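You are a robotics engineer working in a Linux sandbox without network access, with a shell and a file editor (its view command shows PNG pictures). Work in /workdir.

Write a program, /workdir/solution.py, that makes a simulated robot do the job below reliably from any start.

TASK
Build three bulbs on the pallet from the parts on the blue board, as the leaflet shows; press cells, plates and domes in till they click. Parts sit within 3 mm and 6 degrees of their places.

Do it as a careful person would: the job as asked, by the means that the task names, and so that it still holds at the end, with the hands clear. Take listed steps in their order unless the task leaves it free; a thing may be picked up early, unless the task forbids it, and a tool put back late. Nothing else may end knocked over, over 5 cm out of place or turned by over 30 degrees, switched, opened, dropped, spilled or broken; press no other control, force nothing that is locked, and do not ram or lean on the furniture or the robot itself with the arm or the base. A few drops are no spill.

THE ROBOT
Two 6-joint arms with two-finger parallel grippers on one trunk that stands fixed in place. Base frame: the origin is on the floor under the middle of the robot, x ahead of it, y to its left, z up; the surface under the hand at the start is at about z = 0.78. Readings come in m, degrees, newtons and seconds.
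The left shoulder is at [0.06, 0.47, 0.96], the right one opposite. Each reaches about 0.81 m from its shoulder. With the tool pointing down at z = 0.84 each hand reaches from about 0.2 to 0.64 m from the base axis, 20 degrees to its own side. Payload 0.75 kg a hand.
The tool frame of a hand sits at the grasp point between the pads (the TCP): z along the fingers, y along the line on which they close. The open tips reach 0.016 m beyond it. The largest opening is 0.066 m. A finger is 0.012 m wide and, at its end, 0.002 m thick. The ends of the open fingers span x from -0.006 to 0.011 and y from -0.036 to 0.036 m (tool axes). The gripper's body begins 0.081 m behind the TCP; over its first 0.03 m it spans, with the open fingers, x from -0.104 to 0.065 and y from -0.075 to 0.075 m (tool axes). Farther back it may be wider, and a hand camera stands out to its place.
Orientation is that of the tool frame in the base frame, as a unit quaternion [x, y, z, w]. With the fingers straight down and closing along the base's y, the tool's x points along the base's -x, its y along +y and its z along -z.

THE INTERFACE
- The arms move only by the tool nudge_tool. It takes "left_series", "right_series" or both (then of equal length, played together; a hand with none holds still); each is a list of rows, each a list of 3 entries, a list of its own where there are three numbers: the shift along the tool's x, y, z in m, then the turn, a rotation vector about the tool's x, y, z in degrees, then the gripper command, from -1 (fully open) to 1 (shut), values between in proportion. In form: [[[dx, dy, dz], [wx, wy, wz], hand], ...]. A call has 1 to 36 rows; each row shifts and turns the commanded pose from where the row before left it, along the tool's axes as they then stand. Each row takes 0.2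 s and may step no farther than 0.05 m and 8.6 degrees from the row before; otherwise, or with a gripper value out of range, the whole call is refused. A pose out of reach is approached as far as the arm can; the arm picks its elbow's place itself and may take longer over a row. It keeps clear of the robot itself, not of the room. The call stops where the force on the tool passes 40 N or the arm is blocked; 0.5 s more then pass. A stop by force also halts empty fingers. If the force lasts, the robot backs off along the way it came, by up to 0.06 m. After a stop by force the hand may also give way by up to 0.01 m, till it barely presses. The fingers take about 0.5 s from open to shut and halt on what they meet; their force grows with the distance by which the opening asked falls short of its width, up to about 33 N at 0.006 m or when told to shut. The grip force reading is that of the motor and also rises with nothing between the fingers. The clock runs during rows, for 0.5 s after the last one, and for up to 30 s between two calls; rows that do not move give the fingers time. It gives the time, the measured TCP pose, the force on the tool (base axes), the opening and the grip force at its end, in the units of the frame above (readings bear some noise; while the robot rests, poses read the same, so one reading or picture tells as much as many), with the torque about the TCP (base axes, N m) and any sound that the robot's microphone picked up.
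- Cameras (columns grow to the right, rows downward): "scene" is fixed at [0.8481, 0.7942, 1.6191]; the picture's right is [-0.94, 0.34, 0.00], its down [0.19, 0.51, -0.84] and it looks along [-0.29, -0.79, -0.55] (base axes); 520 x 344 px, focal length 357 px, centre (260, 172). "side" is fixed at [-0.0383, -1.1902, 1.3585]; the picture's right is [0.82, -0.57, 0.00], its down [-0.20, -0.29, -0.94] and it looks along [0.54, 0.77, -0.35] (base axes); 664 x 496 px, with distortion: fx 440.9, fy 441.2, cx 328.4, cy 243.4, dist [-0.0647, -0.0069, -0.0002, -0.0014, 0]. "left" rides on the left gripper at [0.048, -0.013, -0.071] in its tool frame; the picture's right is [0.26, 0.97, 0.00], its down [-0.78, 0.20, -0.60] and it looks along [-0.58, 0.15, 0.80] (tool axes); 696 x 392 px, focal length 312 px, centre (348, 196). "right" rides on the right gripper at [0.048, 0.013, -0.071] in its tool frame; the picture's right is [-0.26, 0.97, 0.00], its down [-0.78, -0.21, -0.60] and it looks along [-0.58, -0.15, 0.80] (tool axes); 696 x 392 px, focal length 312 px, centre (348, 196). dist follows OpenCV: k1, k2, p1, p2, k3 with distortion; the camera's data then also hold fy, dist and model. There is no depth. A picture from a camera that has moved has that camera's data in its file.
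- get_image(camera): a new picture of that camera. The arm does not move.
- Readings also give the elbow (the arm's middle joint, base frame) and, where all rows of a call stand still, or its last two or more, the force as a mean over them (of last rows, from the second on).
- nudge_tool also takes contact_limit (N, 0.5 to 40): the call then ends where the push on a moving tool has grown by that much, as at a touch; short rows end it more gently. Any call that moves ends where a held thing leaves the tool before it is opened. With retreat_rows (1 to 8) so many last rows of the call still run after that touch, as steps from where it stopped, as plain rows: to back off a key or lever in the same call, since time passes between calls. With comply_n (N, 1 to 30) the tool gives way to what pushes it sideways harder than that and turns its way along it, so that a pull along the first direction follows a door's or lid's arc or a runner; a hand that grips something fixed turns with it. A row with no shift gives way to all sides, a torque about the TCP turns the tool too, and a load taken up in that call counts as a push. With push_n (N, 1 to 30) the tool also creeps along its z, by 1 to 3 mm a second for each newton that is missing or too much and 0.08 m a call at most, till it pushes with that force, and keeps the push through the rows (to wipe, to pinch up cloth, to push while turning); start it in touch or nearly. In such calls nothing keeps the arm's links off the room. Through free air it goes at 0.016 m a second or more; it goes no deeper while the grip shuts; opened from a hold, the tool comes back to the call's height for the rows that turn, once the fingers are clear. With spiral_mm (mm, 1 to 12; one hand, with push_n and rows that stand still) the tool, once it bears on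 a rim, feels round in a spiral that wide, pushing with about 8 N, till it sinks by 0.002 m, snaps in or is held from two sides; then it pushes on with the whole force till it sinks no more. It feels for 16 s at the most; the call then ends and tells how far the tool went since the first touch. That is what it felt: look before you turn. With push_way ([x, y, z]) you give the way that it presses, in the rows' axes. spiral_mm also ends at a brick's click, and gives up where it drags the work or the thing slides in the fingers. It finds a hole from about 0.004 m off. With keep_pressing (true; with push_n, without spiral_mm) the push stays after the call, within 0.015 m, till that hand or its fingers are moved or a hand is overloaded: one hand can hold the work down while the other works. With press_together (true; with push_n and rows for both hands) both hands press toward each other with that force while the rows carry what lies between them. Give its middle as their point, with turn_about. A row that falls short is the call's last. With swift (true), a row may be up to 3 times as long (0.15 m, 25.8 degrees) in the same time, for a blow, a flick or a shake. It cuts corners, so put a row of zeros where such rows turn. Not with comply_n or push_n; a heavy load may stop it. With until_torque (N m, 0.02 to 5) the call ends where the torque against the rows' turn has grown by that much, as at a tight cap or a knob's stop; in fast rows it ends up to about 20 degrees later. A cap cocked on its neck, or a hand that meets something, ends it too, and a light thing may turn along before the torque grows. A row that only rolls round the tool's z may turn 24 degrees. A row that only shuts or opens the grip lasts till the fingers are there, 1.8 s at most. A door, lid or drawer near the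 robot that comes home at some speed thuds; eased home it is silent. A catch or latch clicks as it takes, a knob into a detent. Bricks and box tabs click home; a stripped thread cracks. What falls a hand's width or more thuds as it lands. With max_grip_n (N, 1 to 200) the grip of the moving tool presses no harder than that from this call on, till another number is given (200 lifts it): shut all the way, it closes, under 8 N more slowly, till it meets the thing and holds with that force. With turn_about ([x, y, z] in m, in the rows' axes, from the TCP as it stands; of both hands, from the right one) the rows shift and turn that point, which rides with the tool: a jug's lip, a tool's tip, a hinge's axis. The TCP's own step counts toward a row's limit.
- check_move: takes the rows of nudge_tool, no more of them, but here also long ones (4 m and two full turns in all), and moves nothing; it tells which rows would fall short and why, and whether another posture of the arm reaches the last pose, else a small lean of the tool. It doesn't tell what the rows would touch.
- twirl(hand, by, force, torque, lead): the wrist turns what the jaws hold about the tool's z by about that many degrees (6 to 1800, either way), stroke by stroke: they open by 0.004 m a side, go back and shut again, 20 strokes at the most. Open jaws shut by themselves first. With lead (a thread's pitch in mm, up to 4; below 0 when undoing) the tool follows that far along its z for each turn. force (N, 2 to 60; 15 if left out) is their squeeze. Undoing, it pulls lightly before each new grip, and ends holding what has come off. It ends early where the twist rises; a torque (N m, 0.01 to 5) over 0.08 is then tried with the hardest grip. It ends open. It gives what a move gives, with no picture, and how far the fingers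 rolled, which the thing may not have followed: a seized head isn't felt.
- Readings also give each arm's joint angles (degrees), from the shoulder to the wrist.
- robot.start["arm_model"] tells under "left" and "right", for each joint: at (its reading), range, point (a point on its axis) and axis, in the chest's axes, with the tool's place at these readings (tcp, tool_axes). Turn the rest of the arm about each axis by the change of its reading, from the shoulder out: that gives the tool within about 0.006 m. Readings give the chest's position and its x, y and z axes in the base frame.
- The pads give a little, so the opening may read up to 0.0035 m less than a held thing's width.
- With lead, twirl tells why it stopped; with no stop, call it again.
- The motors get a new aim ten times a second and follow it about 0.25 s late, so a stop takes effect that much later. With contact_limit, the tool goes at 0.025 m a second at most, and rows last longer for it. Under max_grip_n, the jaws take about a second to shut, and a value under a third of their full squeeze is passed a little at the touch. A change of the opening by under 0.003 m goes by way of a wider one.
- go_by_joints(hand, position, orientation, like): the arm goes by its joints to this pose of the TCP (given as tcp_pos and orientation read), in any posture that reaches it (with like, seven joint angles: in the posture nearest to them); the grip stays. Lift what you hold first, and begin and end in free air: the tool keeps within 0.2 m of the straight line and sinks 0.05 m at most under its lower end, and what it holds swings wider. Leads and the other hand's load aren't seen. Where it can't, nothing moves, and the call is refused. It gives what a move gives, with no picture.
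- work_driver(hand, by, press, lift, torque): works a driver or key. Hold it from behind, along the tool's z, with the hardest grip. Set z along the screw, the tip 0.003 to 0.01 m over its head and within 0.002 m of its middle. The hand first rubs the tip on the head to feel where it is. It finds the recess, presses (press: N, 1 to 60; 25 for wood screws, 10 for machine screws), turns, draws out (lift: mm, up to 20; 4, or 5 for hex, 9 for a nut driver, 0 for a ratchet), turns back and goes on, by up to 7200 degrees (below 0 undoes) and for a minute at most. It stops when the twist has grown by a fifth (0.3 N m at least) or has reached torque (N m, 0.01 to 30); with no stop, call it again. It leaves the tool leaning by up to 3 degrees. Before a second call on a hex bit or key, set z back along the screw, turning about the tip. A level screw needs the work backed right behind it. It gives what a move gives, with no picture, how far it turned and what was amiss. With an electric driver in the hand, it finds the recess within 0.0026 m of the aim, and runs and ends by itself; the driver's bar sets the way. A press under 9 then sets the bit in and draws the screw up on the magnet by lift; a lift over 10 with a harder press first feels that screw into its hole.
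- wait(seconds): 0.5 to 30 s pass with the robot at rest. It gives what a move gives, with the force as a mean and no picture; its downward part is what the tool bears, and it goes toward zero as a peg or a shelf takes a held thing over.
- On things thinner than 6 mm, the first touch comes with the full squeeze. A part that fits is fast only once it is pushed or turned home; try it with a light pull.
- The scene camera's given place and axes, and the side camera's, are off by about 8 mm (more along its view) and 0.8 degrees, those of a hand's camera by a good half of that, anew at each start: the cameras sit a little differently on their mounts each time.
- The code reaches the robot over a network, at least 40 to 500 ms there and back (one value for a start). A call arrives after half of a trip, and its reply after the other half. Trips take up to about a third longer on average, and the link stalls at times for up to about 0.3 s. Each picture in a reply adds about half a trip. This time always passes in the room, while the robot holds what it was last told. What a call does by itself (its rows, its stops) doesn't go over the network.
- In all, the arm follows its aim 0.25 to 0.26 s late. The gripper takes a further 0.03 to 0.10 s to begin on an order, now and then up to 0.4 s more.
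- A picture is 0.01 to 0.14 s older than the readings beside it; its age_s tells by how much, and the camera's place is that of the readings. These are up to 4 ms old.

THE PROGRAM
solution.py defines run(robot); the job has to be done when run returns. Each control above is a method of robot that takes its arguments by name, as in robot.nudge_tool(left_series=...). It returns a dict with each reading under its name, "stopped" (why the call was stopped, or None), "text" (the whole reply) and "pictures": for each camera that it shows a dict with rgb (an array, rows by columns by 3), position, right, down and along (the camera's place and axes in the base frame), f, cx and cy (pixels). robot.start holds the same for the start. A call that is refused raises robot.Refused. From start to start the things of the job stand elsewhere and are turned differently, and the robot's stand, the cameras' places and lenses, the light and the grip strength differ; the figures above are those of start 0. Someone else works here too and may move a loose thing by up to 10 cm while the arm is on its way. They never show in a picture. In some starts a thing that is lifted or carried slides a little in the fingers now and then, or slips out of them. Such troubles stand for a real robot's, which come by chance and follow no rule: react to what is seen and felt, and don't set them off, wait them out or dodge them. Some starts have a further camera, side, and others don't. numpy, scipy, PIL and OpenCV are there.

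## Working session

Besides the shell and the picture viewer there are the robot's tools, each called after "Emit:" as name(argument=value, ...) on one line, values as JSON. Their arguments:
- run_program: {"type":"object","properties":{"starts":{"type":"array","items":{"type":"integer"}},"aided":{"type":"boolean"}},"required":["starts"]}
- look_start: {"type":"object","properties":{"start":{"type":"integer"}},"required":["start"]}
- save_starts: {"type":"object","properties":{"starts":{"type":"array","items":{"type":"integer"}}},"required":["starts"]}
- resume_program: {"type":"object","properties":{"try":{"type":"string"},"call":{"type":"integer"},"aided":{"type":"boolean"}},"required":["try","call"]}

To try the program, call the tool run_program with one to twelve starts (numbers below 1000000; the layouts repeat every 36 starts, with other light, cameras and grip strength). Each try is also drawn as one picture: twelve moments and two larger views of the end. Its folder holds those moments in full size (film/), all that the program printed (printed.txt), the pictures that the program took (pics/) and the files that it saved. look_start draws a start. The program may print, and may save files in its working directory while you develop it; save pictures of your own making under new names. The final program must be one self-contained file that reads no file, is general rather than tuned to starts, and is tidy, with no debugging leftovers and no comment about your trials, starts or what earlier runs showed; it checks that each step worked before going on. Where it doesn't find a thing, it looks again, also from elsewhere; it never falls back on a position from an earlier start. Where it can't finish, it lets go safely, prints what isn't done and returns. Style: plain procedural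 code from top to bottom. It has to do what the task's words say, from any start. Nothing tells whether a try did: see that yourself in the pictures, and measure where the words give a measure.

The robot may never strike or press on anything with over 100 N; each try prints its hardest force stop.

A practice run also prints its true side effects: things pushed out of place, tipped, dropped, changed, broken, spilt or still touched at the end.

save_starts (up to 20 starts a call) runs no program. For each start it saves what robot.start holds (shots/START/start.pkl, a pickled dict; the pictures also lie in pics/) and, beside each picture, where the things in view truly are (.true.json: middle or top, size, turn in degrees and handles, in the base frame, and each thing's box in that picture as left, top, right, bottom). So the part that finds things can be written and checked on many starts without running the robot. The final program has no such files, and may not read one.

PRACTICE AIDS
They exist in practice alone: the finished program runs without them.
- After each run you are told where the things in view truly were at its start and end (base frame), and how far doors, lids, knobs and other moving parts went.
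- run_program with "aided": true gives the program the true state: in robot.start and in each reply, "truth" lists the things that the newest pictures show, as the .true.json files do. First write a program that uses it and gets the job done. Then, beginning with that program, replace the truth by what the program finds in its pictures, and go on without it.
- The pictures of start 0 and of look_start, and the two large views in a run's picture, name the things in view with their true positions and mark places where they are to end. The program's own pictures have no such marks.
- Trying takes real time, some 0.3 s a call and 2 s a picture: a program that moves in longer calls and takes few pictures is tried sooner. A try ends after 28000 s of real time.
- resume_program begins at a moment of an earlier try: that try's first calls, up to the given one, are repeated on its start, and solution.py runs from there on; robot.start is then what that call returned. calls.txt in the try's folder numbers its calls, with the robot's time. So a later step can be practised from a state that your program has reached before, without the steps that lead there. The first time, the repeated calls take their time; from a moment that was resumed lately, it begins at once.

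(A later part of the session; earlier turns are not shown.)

```bash
cd /workdir; cat src/3_parts.py
```

```text
# ---------------------------------------------------------------- the parts' shapes

KINDS = ("housing", "cell", "plate", "dome")

# Each part is a turned body: its (radius, height) from the foot up, in mm.
PROFILES = {
    "housing": [(11.8, 0), (11.9, 8.3), (15.4, 8.5), (16.9, 20), (18.3, 27), (19.7, 33), (21.5, 39.5), (23.7, 46),
                (26.4, 52.5), (29.45, 59), (31.95, 64.5), (33.05, 67.5), (33.45, 71.9)],
    "cell": [(8.8, 1.1), (9.1, 1.7), (9.1, 20.6), (11, 20.7), (11, 24.7), (9.1, 24.8), (9.1, 64.7), (8.3, 65.5)],
    "plate": [(29.85, 0.4), (29.85, 1.4), (5.3, 1.6), (5.3, 15)],
    "dome": [(30, 0), (30, 3.4), (32.9, 3.5), (33.1, 8.2), (32.4, 14.1), (30.4, 20), (27.4, 25.9), (23.3, 30.8),
             (18.2, 34.8), (12.6, 38), (6.4, 39.9), (1, 40.6)]}
# Further edges on them: radius, height, the way in which the part's colour fades, the way they face.
MARKS = {
    "housing": [(33.45, 71.9, 1, 0, 0, 1), (31.45, 71.9, -1, 0, 0, 1), (10, 0, -1, 0, 0, -1)],
    "cell": [(11, 20.7, 0, 1, 1, 0), (9.1, 24.8, 1, -1, 1, 0), (9.2, 52.2, 0, 1, 1, 0), (9.2, 58.6, 0, -1, 1, 0)],
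    "plate": [(5.3, 1.6, -1, 1, 1, 0)],
    "dome": []}
# The heights at which a part's outline has another colour than the part.
OFF_COLOUR = {"housing": [], "cell": [(19.5, 26), (51.5, 59.3)], "plate": [(1.55, 16)], "dome": []}
COLOUR = {"housing": "white", "cell": "blue", "plate": "white", "dome": "white"}
DOME_CENTRE = 0.008 * UP
# The inside of a housing: heights, and the radii there.
BORE = ((0.011, 0.042, 0.058, 0.0649, 0.065), (0.0125, 0.02, 0.026, 0.026, 0.031))
CONTRAST = {"white": 0.27, "blue": 0.6}
# By how many pixels a bright thing's blurred outline lies outside the true one.
GLARE = {"white": 0.4, "blue": 0.0}
# The share of a part's outline that lies on edges in good pictures.
USUAL_SUPPORT = {"housing": 0.78, "cell": 0.62, "plate": 0.88, "dome": 0.86}


def build_shape(kind):
    corners = np.array([(0, PROFILES[kind][0][1])] + PROFILES[kind] + [(0, PROFILES[kind][-1][1])], float) / 1000
    spans = np.diff(corners, axis=0)
    normals = unit(spans[:, ::-1] * [1, -1])
    sides = [np.r_[start + share * span, normal] for start, span, normal in zip(corners, spans, normals)
             for count in [int(span[1] / 0.0025)] for share in (np.arange(count) + 0.5) / max(count, 1)]
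    return {"corners": corners[1:-1], "normals": normals, "sides": np.array(sides), "height": corners[-1, 1],
            "radius": corners[:, 0].max(), "middle": UP * corners[-1, 1] / 2,
            "discs": np.r_[corners[1:-1], np.array(sides)[:, :2]],
            "marks": np.array(MARKS[kind], float).reshape(-1, 6) * [0.001, 0.001, 1, 1, 1, 1]}


SHAPES = {kind: build_shape(kind) for kind in KINDS}


def revolved(pairs, ways):
    """Points or directions from their (outward, upward) parts and level outward ways."""
    return pairs[..., :1] * ways + pairs[..., 1:2] * UP


def outline(kind, eye):
    """The edges of a part as seen from a point in its own frame: points on them, and there
    the normals of the planes through edge and eye, on the side where the part's colour fades."""
    shape = SHAPES[kind]
    ways = spokes(60 if shape["radius"] > 0.02 else 28)
    rings = revolved(shape["corners"][:, None], ways)
    below, above = [revolved(normals[:, None], ways) for normals in (shape["normals"][:-1], shape["normals"][1:])]
    under, over = [((eye - rings) * faces).sum(-1, keepdims=True) for faces in (below, above)]
    turning = (under * over < 0)[..., 0]
    sides = shape["sides"]
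    cosines = (sides[:, 0] - sides[:, 3] / sides[:, 2] * (eye[2] - sides[:, 1])) / (np.hypot(*eye[:2]) + 1e-9)
    sides, swing = sides[abs(cosines) < 1], np.arccos(cosines[abs(cosines) < 1])
    angles = np.arctan2(eye[1], eye[0]) + np.r_[swing, -swing]
    sides, grazed = np.r_[sides, sides], np.stack([np.cos(angles), np.sin(angles), 0 * angles], -1)
    points = np.r_[rings[turning], revolved(sides[:, :2], grazed)]
    planes = np.r_[(abs(over) * below + abs(under) * above)[turning], revolved(sides[:, 2:], grazed)]
    keep = ~covered(shape, points, eye, behind=True)
    for low, high in OFF_COLOUR[kind]:
        keep &= (points[:, 2] < low / 1000) | (points[:, 2] > high / 1000)
    marks, fading, facing = [revolved(shape["marks"][:, None, k:k + 2], ways).reshape(-1, 3) for k in (0, 2, 4)]
    across = unit(np.cross(eye - marks, np.cross(UP, marks)))
    across *= np.sign((across * fading).sum(1, keepdims=True))
    shown = ((unit(eye - marks) * facing).sum(1) > 0.15) & ~covered(shape, marks, eye, behind=False)
    return np.r_[points[keep], marks[shown]], np.r_[unit(planes[keep]), across[shown]]


def covered(shape, points, eye, behind):
    """Which lines of sight pass through the body before these points, or also behind them."""
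    rays = eye - points
    shares = (shape["discs"][:, 1] - points[:, 2:]) / np.where(abs(rays[:, 2:]) < 1e-6, 1e-6, rays[:, 2:])
    radii = np.hypot(points[:, :1] + shares * rays[:, :1], points[:, 1:2] + shares * rays[:, 1:2])
    return ((radii < shape["discs"][:, 0] - 0.0003) & (behind | (shares > 1e-3)) & (shares < 1)).any(1)


def surface(kind, count=16):
    """Points all over a part, in its own frame."""
    return revolved(SHAPES[kind]["discs"][:, None], spokes(count)).reshape(-1, 3)


def gap_to_part(part, points):
    """About how far points are from a part; below zero inside it."""
    local = apply(inverse(part["pose"]), points)
    out, up = np.hypot(local[..., 0], local[..., 1]), local[..., 2]
    radii, heights = SHAPES[part["kind"]]["corners"].T
    beside = out - np.interp(up, heights, radii)
    gap = np.maximum(beside, np.maximum(-up, up - heights[-1]))
    if part["kind"] in ("plate", "dome"):
        over = up - np.interp(out, radii[:0:-1], heights[:0:-1])
        gap = np.where(over > 0, np.minimum(gap, np.maximum(over, beside + radii.min() - radii.max())), gap)
    if part["kind"] == "housing":
        gap = np.maximum(gap, np.minimum(np.interp(up, *BORE) - out, up - BORE[0][0]))
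    return gap


def middle(part):
    return apply(part["pose"], SHAPES[part["kind"]]["middle"])


def tilt(frame):
    return angle_between(frame[:3, 2], UP)


# ---------------------------------------------------------------- fitting parts to pictures

def board_colour(views):
    """The colour of the board in one camera: the measure for its other colours."""
    xs, ys = np.meshgrid(np.linspace(-0.11, 0.11, 30), np.linspace(-0.37, 0.37, 90))
    grid = np.stack([xs, ys, np.full_like(xs, BOARD_Z)], -1)
    colours = [sample(view["rgb"], project(view, grid))[sample(view["free"], project(view, grid)) > 0]
               for view in views]
    return np.median(np.vstack(colours), axis=0)


def add_colours(view, board):
    """Keep how white and how cell-blue a picture is, measured by the board's colour, and the masks
    of what is white, of what is green and of what has one of a cell's colours."""
    red, green, blue = np.moveaxis((smooth(view) / board).astype(np.float32), 2, 0)
    view.update(white=0.25 * red + 0.16 * blue, blue=blue - red)
    is_green = green > 1.2 * np.maximum(red, blue)
    view["masks"] = {"white": (view["white"] > 0.42) & (blue < 0.72 * red), "green": is_green,
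                     "blue": ((red < 0.6 * blue) | is_green) & (np.maximum(green, blue) > 0.3)}


def seen_outline(kind, place, view):
    """A part's outline in a picture: points, their planes' normals, pixels, and normals in the picture."""
    points, planes = outline(kind, apply(inverse(place), view["frame"][:3, 3]))
    points, planes = apply(place, points), planes @ place[:3, :3].T
    return points, planes, project(view, points), unit(planes @ view["frame"][:3, :2])


def edge_evidence(kind, place, pivot, view, reach):
    """For each point of a part's outline in a picture: by how many pixels it misses an edge,
    whether there is one, and how the miss grows as the part shifts and turns about the pivot."""
    frame, free = view["frame"], view["free"]
    points, planes, pixels, normals = seen_outline(kind, place, view)
    depths = (points - frame[:3, 3]) @ frame[:3, 2]
    seen = (sample(free, pixels + 2 * normals) * sample(free, pixels - 2 * normals) > 0) & (depths > 0.03)
    if not seen.any():
        return NO_EVIDENCE
    points, planes, pixels, normals = points[seen], planes[seen], pixels[seen], normals[seen]
    edges, found = seek_edges(view[COLOUR[kind]], free, pixels, normals, reach, 0.15 * CONTRAST[COLOUR[kind]])
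    gains = view["f"] / depths[seen] / length(planes @ frame[:3, :2])
    return (((pixels - edges) * normals).sum(1) + GLARE[COLOUR[kind]], found,
            gains[:, None] * np.c_[planes, np.radians(np.cross(points - apply(place, pivot), planes))])


def fit_part(kind, guess, views, reaches, sizes=(0.01, 0.01, 0.01, 15, 15, 15), pivot=None):
    """Move a part from a guess, which is good to about these sizes, onto the edges in the pictures.
    Gives the part, with the number of outline points in view and the share that lie on edges."""
    pivot = SHAPES[kind]["middle"] if pivot is None else pivot
    start = guess @ pose(pivot)
    current, stiffness = start, 1 / np.array(sizes, float) ** 2
    for reach in reaches:
        place = current @ pose(-pivot)
        evidence = [NO_EVIDENCE] + [edge_evidence(kind, place, pivot, view, reach) for view in views]
        misses, found, jacobian = map(np.concatenate, zip(*evidence))
        weights = found * trust(misses, 1.5 * reach) / max(1.0, reach / 3) ** 2
        normal = np.diag(stiffness) + jacobian.T @ (weights[:, None] * jacobian)
        pull = stiffness * step_between(current, start) - jacobian.T @ (weights * misses)
        current = nudged(current, np.linalg.solve(normal, pull))
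    allowed = np.maximum(1.2, 0.0006 * length(jacobian[:, :3]))
    return {"kind": kind, "pose": current @ pose(-pivot), "seen": len(misses),
            "support": float((found * np.exp(-(misses / allowed) ** 2)).sum() / max(len(misses), 1))}


def views_of(views, place, radius=0.03):
    """The pictures that show some of the surroundings of a place, those that show most first."""
    ring = circle(place, radius, 12)
    shown = [sample(view["free"], project(view, ring)).mean() / length(view["frame"][:3, 3] - place)
             for view in views]
    return [views[k] for k in np.argsort(shown)[::-1] if shown[k] > 0.5]


# ---------------------------------------------------------------- finding parts

WORK_AREA = ((-0.16, 0.29), (-0.55, 0.56))

# How parts show from above: kind, the heights and the two radii of a ring that has the part's colour
# from all sides, and the ways to lie there as (tilt, height of the middle, number of directions).
SIGNS = [("housing", (0.852, 0.86), (0.026, 0.033), [(0, 0.821, 1)]),
         ("cell", (0.792, 0.805, 0.825), (0.0, 0.009),
          [(0, 0.8123, 1), (0, 0.8203, 1), (45, 0.81, 20), (90, 0.793, 20)]),
         ("plate", (0.783, 0.791, 0.799), (0.012, 0.03), [(0, 0.801, 1)]),
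         ("dome", (0.79, 0.802, 0.815), (0.0, 0.033), [(0, 0.808, 1), (180, 0.806, 1)]),
         ("housing", (0.797, 0.81), (0.0, 0.024), [(75, 0.806, 20), (180, 0.821, 1)])]


def colour_share(views, masks, points):
    """For each point, the share of the pictures that show it in which it lies on the mask."""
    votes, seen = 0.0, 0.0
    for view, mask in zip(views, masks):
        pixels = project(view, points)
        free = sample(view["free"], pixels)
        votes, seen = votes + sample(mask.view(np.uint8), pixels) * free, seen + free
    return votes / (seen + 0.1)


def likely_spots(views, masks, heights, radii):
    """The middles of rings that lie on the masks from all sides, with little of them around."""
    cell = 0.003
    grid = np.stack(np.meshgrid(*[np.arange(*span, cell) for span in WORK_AREA], heights, indexing="ij"), -1)
    votes = (colour_share(views, masks, grid) ** 2).astype(np.float32)
    distance = cell * np.hypot(*np.mgrid[-16:17, -16:17])
    ring, around = (distance >= radii[0]) & (distance <= radii[1]), abs(distance - radii[1] - 0.007) < 0.005
    strength = cv2.filter2D(votes, -1, ring / ring.sum() - around / around.sum(), borderType=cv2.BORDER_CONSTANT)
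    level, strength = strength.argmax(2), strength.max(2)
    peaks = np.argwhere((strength == ndimage.maximum_filter(strength, 7)) & (strength > 0.15))
    return [grid[i, j, level[i, j]] for i, j in sorted(peaks, key=lambda peak: -strength[tuple(peak)])]


def flipped(frame, about):
    return frame @ turned_about(about, [180, 0, 0])


def merit(part):
    """How sure it is that a fitted part is there: about 1 for a real one."""
    likely = 0.8 if tilt(part["pose"]) > 120 else 1.0
    return likely * part["support"] / USUAL_SUPPORT[part["kind"]] * part["seen"] / (part["seen"] + 10)


def is_resting(part):
    return MAT_Z - 0.007 < apply(part["pose"], surface(part["kind"]))[:, 2].min() < PALLET_Z + 0.012


def shows_capacitor(part, views):
    points = apply(part["pose"], np.vstack([circle(UP * height, 0.0045, 8) for height in (0.004, 0.008, 0.012)]))
    return colour_share(views, [view["white"] < 0.5 for view in views], points).mean() > 0.3


def slid_into_place(kind, guess, views, span):
    """The guess slid to where the part's colour fades most across its outline, and how much it does."""
    steps = np.arange(-span, span + 0.001, 0.0025)
    shifts = np.stack(np.meshgrid(steps, steps, [0.0]), -1).reshape(-1, 3)
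    centre = apply(guess, SHAPES[kind]["middle"])
    fading, count = 0.0, 10.0
    for view in views:
        pixels, normals = [column[::3] for column in seen_outline(kind, guess, view)[2:]]
        pixels = pixels + (project(view, centre + shifts) - project(view, centre))[:, None]
        inner, outer = pixels - 2.5 * normals, pixels + 2.5 * normals
        free = sample(view["free"], inner) * sample(view["free"], outer)
        fall = sample(view[COLOUR[kind]], inner) - sample(view[COLOUR[kind]], outer)
        fading = fading + (np.clip(fall / CONTRAST[COLOUR[kind]], -0.3, 1) * free).sum(1)
        count = count + free.sum(1)
    return (fading / count).max(), shifted(guess, shifts[np.argmax(fading / count)])


def face_circuit_board(part, views):
    """Spin a cell's frame so that its x points to the green circuit board on its side."""
    masks = [view["masks"]["green"] for view in views]
    board = np.array([(0.0105, y, z) for y in (-0.006, 0, 0.006) for z in (0.032, 0.04, 0.046, 0.06, 0.065, 0.07)])
    frames = [part["pose"] @ pose(rotation=turn([0, 0, spin])) for spin in range(0, 360, 10)]
    green = colour_share(views, masks, np.array([apply(frame, board) for frame in frames])).mean(1)
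    part.update(pose=frames[np.argmax(ndimage.uniform_filter1d(green, 5, mode="wrap"))], sided=True)


def ground(points):
    """The height of the mat, the board or the holder under each point."""
    tops = [np.where(length(points[:, :2] - xy) < radius, top, MAT_Z) for xy, radius, top in HOLDERS]
    return np.max(tops + [np.where(on_board(points), BOARD_Z, MAT_Z)], axis=0)


def laid_to_rest(part):
    """A dome's outline tells only roughly how it leans; it lies as low as the ground under its rim allows."""
    if part["kind"] == "dome":
        centre = apply(part["pose"], DOME_CENTRE)
        rim = revolved(SHAPES["dome"]["corners"][[0, 2], None], spokes(90)).reshape(-1, 3)
        falls = (np.linspace(0, 0.4, 21)[:, None, None] * spokes(36)).reshape(-1, 3)
        axis = UP + falls[np.argmin((ground(centre + rim) - rim[:, 2] + falls @ rim.T).max(1))]
        if angle_between(axis, part["pose"][:3, 2]) < 11:
            part["pose"] = pose(centre, turn_onto(UP, axis)) @ pose(-DOME_CENTRE)
    return part


def best_fit(kind, spot, ways, views):
    """The best fit of a part that stands or lies in one of these ways near a spot."""
    guesses = []
    for lean, height, count in ways:
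        frames = [pose([*spot[:2], height], turn([0, 0, yaw]) @ turn([0, lean, 0])) @ pose(-SHAPES[kind]["middle"])
                  for yaw in np.arange(count) * 360 / count]
        slid = [slid_into_place(kind, frame, views[:5], 0.03 if count > 1 else 0.01) for frame in frames]
        guesses += [guess for _, guess in sorted(slid, key=lambda pair: pair[0])[-2:]]
    parts = [fit_part(kind, guess, views, reaches)
             for guess in guesses for reaches in ((9, 7, 5, 3, 2, 2), (4, 3, 2, 2))]
    part = max(parts, key=lambda part: merit(part) * is_resting(part))
    if kind == "plate" and not shows_capacitor(part, views):
        part["pose"] = flipped(part["pose"], 0.0009 * UP)
    if kind == "cell":
        face_circuit_board(part, views)
    return laid_to_rest(dict(part, views=views))


def overlap(one, other):
    """Whether two parts would be in the same place."""
    reach = sum(0.006 if part["kind"] == "cell" else 0.02 for part in (one, other))
    ends = [apply(part["pose"], np.linspace(0.3, 1.7, 5)[:, None] * SHAPES[part["kind"]]["middle"])[:, :2]
            for part in (one, other)]
    return length(ends[0][:, None] - ends[1]).min() < reach


def is_vacant(job, spot, parts):
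    """Whether neither a fixed thing nor one of these parts stands over a spot."""
    return gaps(dict(job, parts=[]), np.array([[*spot[:2], 0.815]]))[0] > 0 and all(
        length((spot - middle(part))[:2]) > SHAPES[part["kind"]]["radius"] for part in parts)


def find_parts(job, views, wanted, known):
    """The parts that the pictures seem to show beside the known ones, the surest first.
    The search for a kind ends once the wanted number of them is sure."""
    found = []
    for kind, heights, radii, ways in SIGNS:
        masks, tries = [view["masks"][COLOUR[kind]] for view in views], 0
        for spot in likely_spots(views, masks, heights, radii) if wanted[kind] else []:
            sure = apart([part for part in found if merit(part) > 0.85], known)
            if tries == 10 or sum(part["kind"] == kind for part in sure) >= wanted[kind]:
                break
            near = views_of(views, spot)[:8]
            if near and is_vacant(job, spot, sure + known):
                part, tries = best_fit(kind, spot, ways, near), tries + 1
                coloured = colour_share(views, masks, apply(part["pose"], surface(kind))).mean()
                if merit(part) > 0.4 and is_resting(part) and coloured > 0.3:
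                    found.append(part)
    return apart(found, known)


def apart(parts, known):
    """Those of the parts that have their place to themselves, or are the surest there."""
    kept = []
    for part in sorted(parts, key=merit, reverse=True):
        if not any(overlap(part, other) for other in kept + known):
            kept.append(part)
    return kept


# ---------------------------------------------------------------- the leaflet

LEAFLET_HALF, LEAFLET_LEAN = 0.21, 27.0


def leaflet_pose(x, y, yaw):
    """The pose of the middle of the leaflet's foot; z runs up its face and x into it."""
    return pose([x, y, MAT_Z], turn([0, 0, yaw]) @ turn([0, LEAFLET_LEAN, 0]))


def gap_to_box(points, low, high):
    beyond = [np.maximum(low[k] - points[..., k], points[..., k] - high[k]) for k in range(3)]
    return np.maximum(np.maximum(beyond[0], beyond[1]), beyond[2])


def gap_to_leaflet(leaflet, points):
    return gap_to_box(apply(inverse(leaflet), points), (0, -LEAFLET_HALF, -0.1), (0.2, LEAFLET_HALF, 0.3))


def contrast_across(views, points, outwards):
    """How much whiter the pictures are on the inner side of these points than on the outer."""
    total = 0.0
    for view in views:
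        inner, outer = [project(view, points + sense * 0.002 * outwards) for sense in (-1, 1)]
        fall = np.clip(sample(view["white"], inner) - sample(view["white"], outer), -0.1, 0.3)
        total = total + (fall * sample(view["free"], inner) * sample(view["free"], outer)).sum(-1)
    return total


def find_leaflet(views):
    along, up = np.linspace(-LEAFLET_HALF, LEAFLET_HALF, 40), np.linspace(0, 0.2, 20)
    points = np.array([(0, y, 0) for y in along] + [(0, side * LEAFLET_HALF, z) for side in (-1, 1) for z in up])
    outwards = np.array([(-0.7, 0, -0.7)] * 40 + [(0, -1, 0)] * 20 + [(0, 1, 0)] * 20)
    best = np.array([0.16, 0.0, 0.0])
    for reach, count in (((0.05, 0, 8), (41, 1, 21)), ((0, 0.15, 0), (1, 101, 1)), ((0.003, 0.004, 0.5), (7, 7, 5))):
        guesses = best + np.stack(np.meshgrid(*map(np.linspace, -np.array(reach), reach, count)), -1).reshape(-1, 3)
        frames = [leaflet_pose(*guess) for guess in guesses]
        scores = contrast_across(views, np.array([apply(frame, points) for frame in frames]),
                                 np.array([outwards @ frame[:3, :3].T for frame in frames]))
        best = guesses[np.argmax(scores)]
    return leaflet_pose(*best)
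```

View /workdir/v/a.png

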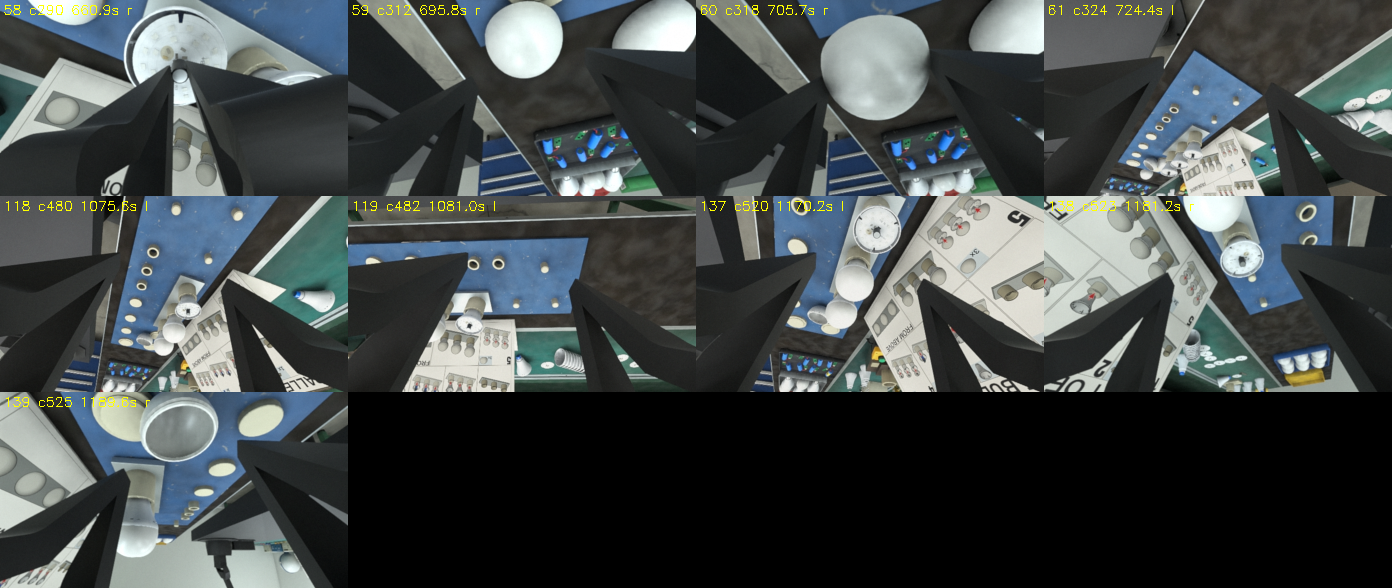

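```bash
cd /workdir; grep -l "held thing left" runs/03[4-9]*/log.txt runs/04*/log.txt; grep -B12 "held thing left" runs/03[5-9]*/log.txt runs/04*/log.txt | grep "PLAN\|held thing left\|grip \|hold pic" | cut -c1-230 | sed 's/runs.//; s/.log.txt//; s/; the commanded pose is now the measured one//'; for r in runs/045_start*/; do echo "== $r"; grep -B14 "SURVEY" $r/log.txt | grep "PLAN\|picked\|refit\|PUT\|SURVEY\|stopped" | cut -c1-170 ; done | head -120
```

```text
runs/035_start148/log.txt
runs/035_start175/log.txt
runs/035_start178/log.txt
runs/037_start181/log.txt
runs/037_start193/log.txt
runs/037_start197/log.txt
runs/037_start199/log.txt
runs/037_start203/log.txt
runs/041_start230/log.txt
runs/045_start253/log.txt
035_start148-  PLAN right housing w64 lean 65 h42 cost 9.5 from [  2.7 226.5 801.3] t73 to 2 t0 wrist [550.2  -2.2  57.7 132.8] [412.5 -68.4  75.5 138.0]
035_start148-    grip 50.7
035_start148-    hold pic 59 merit 0.91 seen 62 open 50.7 moved [-0.2  0.0  0.4 -0.0  0.4  0.0] err [ 1.0 -0.1  0.5] tilt 73.2/73 foot 794
035_start148:      call 191 nudge_tool {} stopped: stopped in row 10 (right hand): the held thing left the tool heard: thud
035_start148-  PLAN right plate w26 lean 15 h9 cost 0.9 from [-102.2  -35.0  793.8] t17 to 0 t0 wrist [ 335.1    0.8   36.6 -107.6] [521.7   0.8  59.0  -2.8]
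035_start148-    grip 8.8
035_start148-    hold pic 109 merit 0.62 seen 63 open 8.8 moved [ 0.4 -0.2 -0.0  0.1  0.3 -0.0] err [ 0.4 -1.4  0.5] tilt 17.3/16 foot 824
035_start148:      call 445 nudge_tool {} stopped: stopped in row 16 (right hand): the held thing left the tool heard: thud
035_start175-  PLAN right dome w66 lean 0 h8 cost 0.2 from [  54.3 -402.3  785.2] t9 to 2 t0 wrist [425.2  11.6  50.1 -23.4] [505.5  -0.0  73.8  -2.0]
035_start175-    grip 58.7
035_start175:      call 521 nudge_tool {} stopped: stopped in row 5 (right hand): the held thing left the tool heard: None
035_start175-  PLAN right dome w66 lean 0 h8 cost 0.2 from [  53.7 -399.6  785.4] t9 to 2 t0 wrist [427.4  11.3  51.2  16.8] [505.5  -0.0  73.9  -2.1]
035_start175-    grip 58.7
035_start175:      call 572 nudge_tool {} stopped: stopped in row 4 (right hand): the held thing left the tool heard: None
035_start178-  PLAN right plate w26 lean 0 h9 cost 0.3 from [  47.0 -416.9  780.7] t1 to 2 t0 wrist [373.0  -0.2  43.1  10.7] [524.1  -0.0  75.0   0.6]
035_start178-    grip 8.8
035_start178-    hold pic 63 merit 0.64 seen 55 open 8.8 moved [ 0.1  0.1  3.6 -0.4  0.3  0.0] err [ 0.3 -0.2  0.3] tilt 0.8/0 foot 814
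035_start178:      call 313 nudge_tool {} stopped: stopped in row 13 (right hand): the held thing left the tool heard: thud
037_start181-  PLAN left housing w64 lean 65 h42 cost 18.7 from [ 11.3 156.0 800.9] t73 to [ -10.0 -144.0  788.0] t0 wrist [ 423.9   -7.0   45.7 -156.7] [584.8  73.4  43.2 -91.7]
037_start181-    grip 50.8
037_start181:      call 175 nudge_tool {} stopped: stopped in row 7 (left hand): the held thing left the tool heard: None
037_start193-  PLAN right cell w40 lean 0 h60 cost 0.5 from [-135.2  127.5  781.0] t1 to 2 t0 wrist [451.4   0.3  60.2 -55.0] [441.2   0.0  63.7   4.4]
037_start193-    grip 21.5
037_start193:      call 249 nudge_tool {} stopped: stopped in row 2 (right hand): the held thing left the tool heard: None
037_start193-  PLAN right dome w66 lean 0 h8 cost 0.0 from [ -55.6 -405.9  785.4] t1 to 2 t0 wrist [309.7   2.2  40.4  -0.2] [447.9  -0.0  67.1   4.5]
037_start193-    grip 61.0
037_start193-    hold pic 92 merit 0.56 seen 64 open 61.0 moved [-0.8 -0.1  0.6 -0.0 -0.1  0.0] err [0.5 1.5 1.5] tilt 1.3/9 foot 817
037_start193:      call 451 nudge_tool {} stopped: stopped in row 12 (right hand): the held thing left the tool heard: thud
037_start197-  PLAN right dome w66 lean 30 h8 cost 2.2 from [  79.0 -409.7  785.4] t8 to 0 t0 wrist [421.2 -34.7  50.9 122.0] [533.9   1.6  45.0  -3.0]
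037_start197-    grip 54.9
037_start197:      call 351 nudge_tool {} stopped: stopped in row 4 (right hand): the held thing left the tool heard: None
037_start197-  PLAN right dome w66 lean 15 h8 cost 0.9 from [ 115.2 -280.9  789.7] t8 to 1 t0 wrist [421.5  19.3  34.1 -69.3] [526.1  -0.5  61.0   2.0]
037_start197-    grip 59.2
037_start197:      call 429 nudge_tool {} stopped: stopped in row 5 (right hand): the held thing left the tool heard: None
037_start199-  PLAN right dome w66 lean 0 h8 cost 0.1 from [ -36.0 -395.5  786.8] t3 to 1 t0 wrist [301.0   5.3  39.2  -2.6] [517.7   0.0  75.4   0.0]
037_start199-    grip 60.7
037_start199:      call 376 nudge_tool {} stopped: stopped in row 5 (right hand): the held thing left the tool heard: None
037_start203-  PLAN right dome w66 lean 0 h8 cost 0.4 from [ -77.7 -404.8  787.0] t4 to 2 t0 wrist [242.3   5.6  32.8  -3.6] [526.7  -0.0  76.9   0.7]
037_start203-    grip 59.8
037_start203:      call 423 nudge_tool {} stopped: stopped in row 6 (right hand): the held thing left the tool heard: None
041_start230-  PLAN right dome w66 lean 30 h8 cost 0.8 from [ 126.0 -340.7  787.1] t11 to 0 t0 wrist [472.0   4.3  37.9 -11.2] [500.0   1.4  39.7  -2.5]
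041_start230-    grip 61.6
041_start230:      call 379 nudge_tool {} stopped: stopped in row 7 (right hand): the held thing left the tool heard: None
045_start253-  PLAN right dome w66 lean 30 h8 cost 2.5 from [ -78.1 -378.9  789.9] t15 to 0 t0 wrist [251.0 -23.8  40.9 132.3] [543.8  -3.4  46.7   6.6]
045_start253-    grip 61.2
045_start253-    hold pic 60 merit 0.66 seen 70 open 61.2 moved [-1.4  0.1  1.0 -0.0 -0.0  0.0] err [-0.2 -0.4  1.0] tilt 13.6/16 foot 816
045_start253:      call 319 nudge_tool {} stopped: stopped in row 18 (right hand): the held thing left the tool heard: thud
== runs/045_start238/
  PLAN left housing w64 lean 65 h42 cost 5.4 from [ 74.8 393.8 792.6] t73 to 1 t0 wrist [398.2 -10.9  48.2 -88.7] [ 517.5   82.6   51.8 -113.5]
      call 50 nudge_tool {} stopped: None heard: thud, thud, thud
    refit housing False merit 0.86 moved [0.0 0.0 0.0 0.0 0.0 0.0] foot [ 74.8 393.8 792.6] err [-58.4 -20.8  -0.0] tilt 73.1/73 foot 759
  picked False
  SURVEY from pic 24
== runs/045_start240/
== runs/045_start241/
      call 340 nudge_tool {} stopped: None heard: snap
  PUT plate aim [0.0 0.0] True foot [-0.4 -0.4 -0.0] open 8.9
  PLAN right dome w66 lean 15 h8 cost 0.5 from [ 155.5 -279.6  780.7] t0 to 0 t0 wrist [421.2   2.6  34.3  -7.6] [525.5   0.6  60.8  -2.3]
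    refit dome False merit 0.97 moved [0.0 0.0 0.0 0.0 0.0 0.0] foot [ 155.5 -279.6  780.7] err [-36.5 -21.6   1.0] tilt 0.0/0 foot 780
  picked False
  SURVEY from pic 69
== runs/045_start247/
== runs/045_start250/
    refit housing True merit 1.03 moved [-0.4 -0.4  0.4 -0.3  0.2 -0.0] foot [-25.9 211.6 788.4] err [-0.0 -0.1  0.3] tilt 0.4/0 foot 788
  picked True
  SURVEY from pic 38
      call 409 nudge_tool {} stopped: None heard: snap
  PUT plate aim [0.0 0.0] True foot [-0.8  0.5  0.4] open 8.9
  SURVEY from pic 86
== runs/045_start253/
  PLAN right dome w66 lean 30 h8 cost 2.5 from [ -78.1 -378.9  789.9] t15 to 0 t0 wrist [251.0 -23.8  40.9 132.3] [543.8  -3.4  46.7   6.6]
    refit dome True merit 1.02 moved [-0.1  0.0  0.3  0.0  0.0  0.0] foot [ -78.2 -378.9  790.2] err [-0.1  1.1  1.9] tilt 14.6/17 foot 776
  picked True
      call 319 nudge_tool {} stopped: stopped in row 18 (right hand): the held thing left the tool; the commanded pose is now the measured one heard: thud
  SURVEY from pic 61
      call 409 nudge_tool {} stopped: None heard: snap
  PUT dome aim [0.0 0.0] True foot [0.3 0.5 0.5] open 60.2
  SURVEY from pic 87
  SURVEY from pic 113
  PLAN right dome w66 lean 30 h8 cost 2.9 from [  13.8 -225.6  812.0] t7 to 0 t0 wrist [ 356.8   42.7   48.5 -128.1] [543.6  -3.4  46.6   6.7]
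    refit dome False merit 0.78 moved [0.0 0.0 0.0 0.0 0.0 0.0] foot [  13.8 -225.6  812.0] err [-3.4 -1.5 24.1] tilt 6.8/169 foot 781
  picked False
  SURVEY from pic 140
  SURVEY from pic 166
== runs/045_start255/
    refit housing True merit 0.89 moved [-0.1  0.2  0.2  0.1  0.0  0.0] foot [111.2 303.9 788.5] err [-0.0 -0.3  0.5] tilt 0.5/0 foot 788
  picked True
  SURVEY from pic 26
    refit housing True merit 0.98 moved [-0.2 -0.7  0.2 -0.6  0.1 -0.0] foot [ 62.4 209.7 788.2] err [ 0.3 -0.3  0.2] tilt 0.1/0 foot 788
  picked True
  SURVEY from pic 49
== runs/045_start256/
  PUT housing aim [0.0 0.0] False foot [ 0.4 -1.0 10.1] open 39.2
  SURVEY from pic 38
== runs/045_start259/
== runs/045_start260/
    refit housing True merit 0.99 moved [ 0.0 -0.1 -0.0 -0.1 -0.0  0.0] foot [-90.8 284.8 788.7] err [ 0.2 -0.2  0.7] tilt 0.0/0 foot 788
  picked True
  SURVEY from pic 32
  PUT housing aim [0.0 0.0] True foot [ 4.0 -1.7 14.6] open 50.5
    refit housing False merit 0.00 moved [0.0 0.0 0.0 0.0 0.0 0.0] foot [-30.0  12.0 788.0] err [-9.0 14.0 -0.0] tilt 0.0/0 foot 788
    refit housing False merit 0.00 moved [0.0 0.0 0.0 0.0 0.0 0.0] foot [-30.0  12.0 788.0] err [-9.0 14.0 -0.0] tilt 0.0/0 foot 788
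    refit housing False merit 0.00 moved [0.0 0.0 0.0 0.0 0.0 0.0] foot [-30.0  12.0 788.0] err [-9.0 14.0 -0.0] tilt 0.0/0 foot 788
    refit housing False merit 0.00 moved [0.0 0.0 0.0 0.0 0.0 0.0] foot [-30.0  12.0 788.0] err [-9.0 14.0 -0.0] tilt 0.0/0 foot 788
  SURVEY from pic 59
== runs/045_start264/
  PUT housing aim [0.0 0.0] True foot [0.2 0.7 0.3] open 51.5
    refit housing False merit 0.00 moved [0.0 0.0 0.0 0.0 0.0 0.0] foot [-20.0  84.0 788.0] err [30.0 -4.0 -1.0] tilt 0.0/3 foot 787
    refit housing False merit 0.00 moved [0.0 0.0 0.0 0.0 0.0 0.0] foot [-20.0  84.0 788.0] err [31.0 -5.0 -0.0] tilt 0.0/0 foot 788
    refit housing False merit 0.00 moved [0.0 0.0 0.0 0.0 0.0 0.0] foot [-20.0  84.0 788.0] err [31.0 -5.0 -0.0] tilt 0.0/0 foot 788
    refit housing False merit 0.00 moved [0.0 0.0 0.0 0.0 0.0 0.0] foot [-20.0  84.0 788.0] err [31.0 -5.0 -0.0] tilt 0.0/0 foot 788
  SURVEY from pic 45
  SURVEY from pic 83
```

```bash
cd /workdir; for r in 250 255 260 264 256; do echo "=== $r"; grep -B22 -A4 "SURVEY" runs/045_start$r/log.txt | grep -v "trace\|look pic\|arrive [lr] \[.\{0,1\}[0-9]\.[0-9] " | cut -c1-200 | head -48; done
```

```text
=== 250
    onseat housing 0 views 3 merit 0.89 True [0.3 0.1 0.8] tilt 0.5 err [ 0.5 -0.3  0.7] tilt 0.5/0 foot 813
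STEP call 122 t 295 cpu 34
  PLAN left housing w2 lean 30 h53 cost 3.3 from [-25.6 212.0 788.0] t0 to 1 t0 wrist [368.4 -42.6  36.1  86.1] [557.3   3.5  46.5  -6.8]
    refit housing True merit 1.03 moved [-0.4 -0.4  0.4 -0.3  0.2 -0.0] foot [-25.9 211.6 788.4] err [-0.0 -0.1  0.3] tilt 0.4/0 foot 788
    settle True 4 calls miss [ 0.2 -0.8 -0.0 -0.2  1.0 -0.7] z 841.4
    grip 33.3
    hold pic 36 merit 0.74 seen 142 open 34.7 moved [ 1.6  1.1  1.6 -1.1 -0.4  0.6] err [-0.3 -1.1  0.8] tilt 2.2/2 foot 828
  picked True
      NEW white housing [-41.0  27.0 812.0] tilt 69 yaw -36.0
    hold pic 37 merit 0.06 seen 151 open 35.0 moved [0.0 0.0 0.0 0.0 0.0 0.0] err [  1.6 -94.3  42.7] tilt 1.1/0 foot 813
    grip 66.0
STEP call 139 t 340 cpu 36
  SURVEY from pic 38
--
    settle True 4 calls miss [ 0.3  0.4 -1.0 -0.1  0.5 -0.1] z 787.3
    grip 8.9
    hold pic 84 merit 0.67 seen 53 open 8.9 moved [-0.4 -0.4 -0.3 -0.0  0.6  0.0] err [0.9 0.1 0.5] tilt 0.5/0 foot 818
  picked True
    hold pic 85 merit 0.64 seen 57 open 8.9 moved [-0.2 -0.1  5.4 -0.2 -0.6  0.0] err [-0.2  0.6  0.5] tilt 1.0/1 foot 889
    settle True 2 calls miss [-0.4  0.2 -1.0  0.0 -0.0 -0.3] z 889.0
    settle True 1 calls miss [-0.1  0.1 -3.5 -0.1  0.2 -0.3] z 884.5
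    bear 2.0 miss [ 0.7 -0.7 -8.8] F [-2.1 -0.5  1.2]
    bear 3.1 miss [ 0.8 -1.0 -7.9] F [0.3 0.4 0.6]
    bear 3.1 miss [ 1.3 -0.6 -6.5] F [-0.7 -0.3  0.1]
    bear 3.1 miss [ 1.2 -1.2 -5.7] F [ 0.9 -0.1  1.3]
    bear 3.1 miss [ 0.9 -1.3 -5.3] F [0.9 0.8 1.9]
      call 409 nudge_tool {} stopped: None heard: snap
    bear 4.805000000000001 miss [ 0.3 -0.9 -4.4] F [3.7 0.2 9.9]
  PUT plate aim [0.0 0.0] True foot [-0.8  0.5  0.4] open 8.9
STEP call 411 t 889 cpu 74
  SURVEY from pic 86
    arrive r [ -2.0   3.0 -10.8   0.6   1.4   0.0] bias [-0.2 -0.5  1.1  0.7 -1.8  0.3]
=== 255
  pallet [0.0 0.1] yaw -0.02
    onseat housing 0 views 6 merit 0.13 False [ 2.2 -4.5  8.8] tilt 17.5 
    onseat housing 1 views 6 merit 0.15 False [ 2.3 -6.4 10.4] tilt 20.2 
    onseat housing 2 views 6 merit 0.19 False [-1.6 -3.9 10.4] tilt 15.4 
stock h [ -9 375] t1 m0.96 | h [ 62 210] t0 m0.92 | h [111 304] t0 m0.91 | c [ 146 -153] t43 m1.17 | c [-39  48] t1 m0.94 | c [-103  191] t0 m0.91 | p [ -70 -130] t1 m1.02 | p [-111 -230] t17 m0.99 | 
STEP call 48 t 103 cpu 25
  PLAN left housing w2 lean 30 h53 cost 2.4 from [111.3 303.7 788.4] t0 to 1 t0 wrist [400.2  39.7  34.9 -75.9] [545.1  -4.1  43.8   8.0]
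    refit housing True merit 0.89 moved [-0.1  0.2  0.2  0.1  0.0  0.0] foot [111.2 303.9 788.5] err [-0.0 -0.3  0.5] tilt 0.5/0 foot 788
    settle True 5 calls miss [ 0.4 -0.4 -0.3  0.2  0.5  0.2] z 841.8
    grip 30.6
    hold pic 24 merit 0.16 seen 152 open 32.0 moved [0.0 0.0 0.0 0.0 0.0 0.0] err [ 1.4  3.5 40.4] tilt 0.3/0 foot 788
  picked True
    hold pic 25 merit 0.09 seen 153 open 32.0 moved [0.0 0.0 0.0 0.0 0.0 0.0] err [  -3.0 -208.1   70.9] tilt 1.4/0 foot 788
    grip 66.0
STEP call 66 t 162 cpu 28
  SURVEY from pic 26
--
  pallet [-0.1  0.0] yaw -0.01
    onseat housing 0 views 6 merit 0.15 False [5.9 2.3 8.0] tilt 18.8 
    onseat housing 1 views 6 merit 0.18 False [ 4.0 -2.0  6.9] tilt 18.2 
    onseat housing 2 views 6 merit 0.14 False [-3.4 -1.6  8.0] tilt 14.5 
stock h [ 62 210] t1 m1.00 | h [ -9 375] t1 m0.92 | h [114 301] t1 m0.86 | c [ 147 -154] t43 m1.21 | c [-103  191] t0 m1.00 | c [-39  48] t1 m0.96 | p [ -70 -130] t1 m1.05 | p [-111 -230] t16 m1.03 | 
STEP call 107 t 242 cpu 40
  PLAN left housing w2 lean 30 h53 cost 2.4 from [ 62.6 210.4 788.0] t1 to 1 t0 wrist [416.6 -36.6  37.4  74.8] [545.4  -4.1  43.9   8.0]
    refit housing True merit 0.98 moved [-0.2 -0.7  0.2 -0.6  0.1 -0.0] foot [ 62.4 209.7 788.2] err [ 0.3 -0.3  0.2] tilt 0.1/0 foot 788
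    settle True 5 calls miss [ 0.2  0.0 -0.7 -0.2  0.2 -0.2] z 842.0
    grip 32.6
    hold pic 47 merit 0.13 seen 155 open 34.3 moved [0.0 0.0 0.0 0.0 0.0 0.0] err [ 2.2 -5.4 42.3] tilt 0.7/0 foot 788
  picked True
    hold pic 48 merit 0.05 seen 158 open 34.3 moved [0.0 0.0 0.0 0.0 0.0 0.0] err [  -8.7 -212.8   66.3] tilt 1.3/0 foot 788
    grip 65.6
STEP call 125 t 293 cpu 43
  SURVEY from pic 49
=== 260
    onseat housing 0 views 3 merit 0.86 True [0.2 0.2 0.7] tilt 0.0 err [0.3 0.3 0.6] tilt 0.0/0 foot 813
STEP call 77 t 187 cpu 27
  PLAN left housing w2 lean 30 h53 cost 10.7 from [-90.8 284.9 788.7] t0 to [-20.0   0.0 788.0] t0 wrist [342.3 -44.5  35.5  89.6] [560.2   2.6  44.5  -5.0]
    refit housing True merit 0.99 moved [ 0.0 -0.1 -0.0 -0.1 -0.0  0.0] foot [-90.8 284.8 788.7] err [ 0.2 -0.2  0.7] tilt 0.0/0 foot 788
    settle True 5 calls miss [-0.1  0.4  0.0  0.2  0.6 -0.4] z 841.7
    grip 32.8
    hold pic 30 merit 0.72 seen 143 open 33.0 moved [-0.7  0.3  1.6 -0.5 -1.9  0.3] err [-1.0  1.4 -0.7] tilt 2.0/2 foot 827
  picked True
      NEW white housing [-49.0 -63.0 810.0] tilt 73 yaw -37.0
    hold pic 31 merit 0.12 seen 154 open 34.9 moved [0.0 0.0 0.0 0.0 0.0 0.0] err [21.2 61.8 20.6] tilt 1.4/73 foot 758
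    grip 65.8
STEP call 95 t 236 cpu 32
  SURVEY from pic 32
--
    hold pic 53 merit 0.75 seen 142 open 32.5 moved [-1.2 -0.2  2.7 -0.8 -3.5  0.4] err [0.2 0.5 0.0] tilt 3.9/4 foot 826
  picked True
      call 150 nudge_tool {} stopped: None heard: thud
    hold pic 54 merit 0.15 seen 147 open 33.2 moved [0.0 0.0 0.0 0.0 0.0 0.0] err [-17.5   7.6  16.0] tilt 1.0/1 foot 787
    grip 49.8
    settle False 6 calls miss [-4.0  1.7 -9.6  0.9  0.5 -0.0] z 802.6
  PUT housing aim [0.0 0.0] True foot [ 4.0 -1.7 14.6] open 50.5
      NEW white housing [-21.0  -2.0 824.0] tilt 0 yaw 124.0
    refit housing False merit 0.00 moved [0.0 0.0 0.0 0.0 0.0 0.0] foot [-30.0  12.0 788.0] err [-9.0 14.0 -0.0] tilt 0.0/0 foot 788
  CLOSE [-30.0  12.0 824.0] from pic 56
    refit housing False merit 0.00 moved [0.0 0.0 0.0 0.0 0.0 0.0] foot [-30.0  12.0 788.0] err [-9.0 14.0 -0.0] tilt 0.0/0 foot 788
    refit housing False merit 0.00 moved [0.0 0.0 0.0 0.0 0.0 0.0] foot [-30.0  12.0 788.0] err [-9.0 14.0 -0.0] tilt 0.0/0 foot 788
    refit housing False merit 0.00 moved [0.0 0.0 0.0 0.0 0.0 0.0] foot [-30.0  12.0 788.0] err [-9.0 14.0 -0.0] tilt 0.0/0 foot 788
STEP call 169 t 409 cpu 56
  SURVEY from pic 59
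=== 264
    hold pic 39 merit 0.98 seen 58 open 51.5 moved [ 0.2 -2.3 -0.2  0.7  1.5 -1.5] err [-1.3  0.8 -0.1] tilt 73.2/74 foot 795
  picked True
    hold pic 40 merit 0.23 seen 59 open 51.5 moved [0.0 0.0 0.0 0.0 0.0 0.0] err [ 0.8  0.6 -0.9] tilt 2.9/3 foot 787
    settle True 5 calls miss [-0.7 -1.0 -0.7  0.3 -0.6  0.8] z 793.7
    settle True 3 calls miss [-0.2 -0.7 -1.3  0.4 -0.4  0.9] z 788.3
  PUT housing aim [0.0 0.0] True foot [0.2 0.7 0.3] open 51.5
      NEW white housing [-50.0  88.0 825.0] tilt 3 yaw 153.0
    refit housing False merit 0.00 moved [0.0 0.0 0.0 0.0 0.0 0.0] foot [-20.0  84.0 788.0] err [30.0 -4.0 -1.0] tilt 0.0/3 foot 787
  CLOSE [-20.0  84.0 824.0] from pic 42
    refit housing False merit 0.00 moved [0.0 0.0 0.0 0.0 0.0 0.0] foot [-20.0  84.0 788.0] err [31.0 -5.0 -0.0] tilt 0.0/0 foot 788
    refit housing False merit 0.00 moved [0.0 0.0 0.0 0.0 0.0 0.0] foot [-20.0  84.0 788.0] err [31.0 -5.0 -0.0] tilt 0.0/0 foot 788
    refit housing False merit 0.00 moved [0.0 0.0 0.0 0.0 0.0 0.0] foot [-20.0  84.0 788.0] err [31.0 -5.0 -0.0] tilt 0.0/0 foot 788
STEP call 143 t 351 cpu 72
  SURVEY from pic 45
--
  SABOTAGE ('cell', 2) False
STEP call 298 t 656 cpu 99
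    settle True 2 calls miss [ 0.2  1.1 -1.4  0.1  0.1  0.1] z 881.4
    bear 2.0 miss [  2.5   0.0 -14.0] F [-2.7  0.7 -0.3]
    bear 2.0 miss [  1.8   0.1 -11.8] F [0.4 0.0 1.2]
    bear 2.0 miss [  1.0  -0.0 -10.0] F [-0.0 -0.2  1.6]
    bear 2.0 miss [ 1.2 -0.6 -9.8] F [-0.1 -0.1  1.7]
    bear 3.1 miss [ 1.8 -0.6 -8.2] F [ 0.3 -0.3  0.8]
    bear 3.1 miss [ 1.6 -0.7 -5.6] F [0.4 0.1 2.4]
    bear 3.1 miss [ 2.0 -0.2 -2.5] F [-0.1  0.3  1.2]
    bear 3.1 miss [ 1.0 -0.2 -0.7] F [ 1.0 -0.3  2.8]
    bear 3.1 miss [ 1.0 -0.5  0.4] F [-0.4 -0.5  2.8]
  CLOSE [ 58.0 -95.0 835.8] from pic 80
      NEW wired cell [ 52.0 -90.0 853.0] tilt 14 yaw 48.0
    onseat cell 2 views 3 merit 0.58 False [ 1.9  4.8 19.1] tilt 12.3 
  PRESS cell False
STEP call 317 t 682 cpu 100
  SURVEY from pic 83
=== 256
    settle True 8 calls miss [ 0.2  0.9  1.4  0.1 -0.1  0.2] z 824.6
    settle False 1 calls miss [-2.2 -1.0 -8.5 -0.4  0.3  0.1] z 823.5
    bear 2.0 miss [-2.2  0.4 -8.6] F [ 0.1 -0.7  4.7]
    bear 3.1 miss [-1.3  0.1 -8.4] F [ 0.6 -0.7  4.6]
  PUT housing aim [0.0 0.0] False foot [ 1.2  0.6 10.4] open 38.9
    hold pic 36 merit 0.65 seen 125 open 38.9 moved [-6.1  0.3  2.4  0.1 -4.4  0.0] err [ 0.9  0.6 -0.3] tilt 4.9/4 foot 862
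    settle True 11 calls miss [-0.3  0.6 -0.8 -1.1  1.8 -0.3] z 826.8
    settle False 1 calls miss [-2.2 -0.2 -8.1 -1.2  2.2 -0.2] z 823.1
    bear 2.0 miss [ 0.5  1.0 -8.2] F [-3.8 -1.1  1.2]
    bear 3.1 miss [ 0.2  1.1 -8.1] F [-2.9  0.1  2.1]
  PUT housing aim [0.0 0.0] False foot [ 0.4 -1.0 10.1] open 39.2
    hold pic 37 merit 0.09 seen 122 open 38.9 moved [0.0 0.0 0.0 0.0 0.0 0.0] err [ 1.3 -2.1 49.6] tilt 0.2/0 foot 813
    grip 65.9
STEP call 141 t 290 cpu 41
  SURVEY from pic 38
```

```bash
cd /workdir; cat > stat6.py <<'E'
import re,sys,glob
for pre in sys.argv[1:]:
  for f in sorted(glob.glob('runs/%s_*/log.txt'%pre)):
    out=[]
    for blk in open(f).read().split('STEP call')[1:]:
        m=re.search(r'PLAN (\w)\w+ housing w2 lean (-?\d+)',blk)
        if not m: continue
        g=re.findall(r'grip ([\d.]+)',blk);h=re.findall(r'hold pic \d+ merit ([\d.]+) seen \d+ open ([\d.]+)',blk)
        if not g: continue
        s=re.search(r'settle \w+ \d+ calls miss \[ ?(\S+) +(\S+) +(\S+)',blk)
        out.append('%s%s g%s %s%s'%(m[1],m[2],g[0],','.join('%.0f'%float(o)+('!' if float(x)<.3 else '') for x,o in h),' LOST' if float(g[-1])>62 else ''))
    print(f[5:-8].replace('start',''),' | '.join(out))
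E
python3 stat6.py 035 037 041 045
```

```text
035_145 l30 g35.0 36,37,38,40,41,42 LOST | l20 g37.2 37,38
035_146 r30 g35.3 36,36 | l30 g33.6 35,36 | r0 g35.2 35,36,37
035_148 l30 g30.4 30,32 | r20 g35.9 36,37
035_149 l30 g34.2 34,35 | r30 g34.8 35,36
035_150 l30 g33.7 34,34 | r-20 g34.4 34,36 | r30 g32.6 33,33
035_170 r30 g35.0 35,36 | l30 g33.7 34,35 | r0 g37.0 37,38,39,40,41,42,44
035_171 l30 g34.5 34,36 | r30 g31.9 32,33,35 | l0 g37.4 37,38 | r30 g35.2 35,36
035_173 l30 g33.6 34,35 | l30 g35.5 35,36 | r30 g34.0 34,35 | r30 g35.2 35,36 | r10 g36.5 36,37
035_175 l30 g34.7 35,36,38 | r30 g35.8 36,37 | r10 g37.9 38,38
035_177 r30 g34.0 34,35 | r20 g36.0 36,37 | l30 g34.7 35,35 | r20 g36.4 36,37
035_178 l20 g36.0 36,37 | l30 g32.0 32,34 | r0 g36.0 36,37
037_181 l20 g36.7 37,37 | l30 g32.1 32,33 | l30 g35.6 35,38! LOST | r0 g37.0 37,37
037_190 l30 g32.8 33,33 | r10 g35.8 36,36 | r10 g38.4 38,38 | r30 g35.0 35,35
037_193 r30 g35.0 36,36 | r20 g36.5 36,36 | l0 g38.0 38,38 | r20 g35.7 36,36
037_195 r0 g37.7 38,38 | r20 g34.8 35,36 | r30 g31.1 31,31
037_196 r30 g34.0 35,35 | r30 g34.3 34,35 | l30 g36.0 36,36 | r30 g36.4 36,37
037_197 l30 g34.7 35,35 | l20 g35.7 36,36 | r20 g37.1 37,37 | l20 g37.4 38,38 | r20 g34.3 34,35
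037_198 l30 g36.3 36,36 | l0 g37.8 38,38 | r20 g36.7 37,37 | r30 g32.8 33,34
037_199 l30 g34.7 35,35 | l10 g37.6 38,38 | r10 g34.3 34,35 | r20 g37.2 37,37
037_200 l30 g30.8 31,31 | l20 g31.6 32,32 | r10 g33.8 34,34 | l20 g37.0 37,37 | r10 g35.2 35,35
037_201 l20 g35.6 36,36 | l30 g34.8 35,35 | r30 g33.6 34,34
037_203 l30 g33.7 35,35! LOST | l20 g36.7 37,37 | r20 g36.0 36,36
041_205 l30 g34.8 35,35,36,37 | l20 g34.8 35,35 | r20 g34.3 34,35 | r30 g35.9 36,36
041_212 r30 g35.0 36,36 | r0 g35.7 35,36
041_222 l30 g32.9 33,33 | r20 g36.2 36,36 | r30 g34.1 34,34
041_230 r30 g34.8 36,36,39! LOST | r30 g30.7 31,31 | l10 g39.3 39,39 | r30 g35.1 35,36
045_238 l20 g33.6 34,34 | r20 g34.0 34,34
045_240 l30 g35.7 36,36 | l20 g34.5 34,35 | r10 g37.1 37,37 | r20 g36.2 36,36
045_241 l30 g35.0 35,35 | r20 g36.2 37,37 | r30 g34.8 35,35
045_247 l30 g34.0 34,35 | r30 g31.7 33,33
045_250 l20 g34.3 34,35 | l30 g33.3 35,35! LOST | r20 g35.6 36,36
045_253 l20 g35.4 35,35 | l30 g33.6 34,34
045_255 l30 g30.6 32!,32! LOST | l30 g32.6 34!,34! LOST | l30 g33.3 34,35 | l20 g35.0 35,35 | l10 g35.7 36,36 | r0 g37.4 37,37,38
045_256 r0 g37.3 37,37,39,39! LOST | l30 g33.2 33,34
045_259 l30 g34.6 35,35 | l30 g32.6 33,33 | r30 g36.4 36,36 | l30 g35.5 36,36 | r30 g32.9 33,34
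045_260 l30 g34.9 36,36 | l30 g32.8 33,35! LOST | l30 g31.6 32,33! | r30 g30.0 30,30 | r20 g34.3 34,34
045_264 l30 g34.9 35,35 | r30 g32.8 33,34 | r0 g34.9 35,35
```

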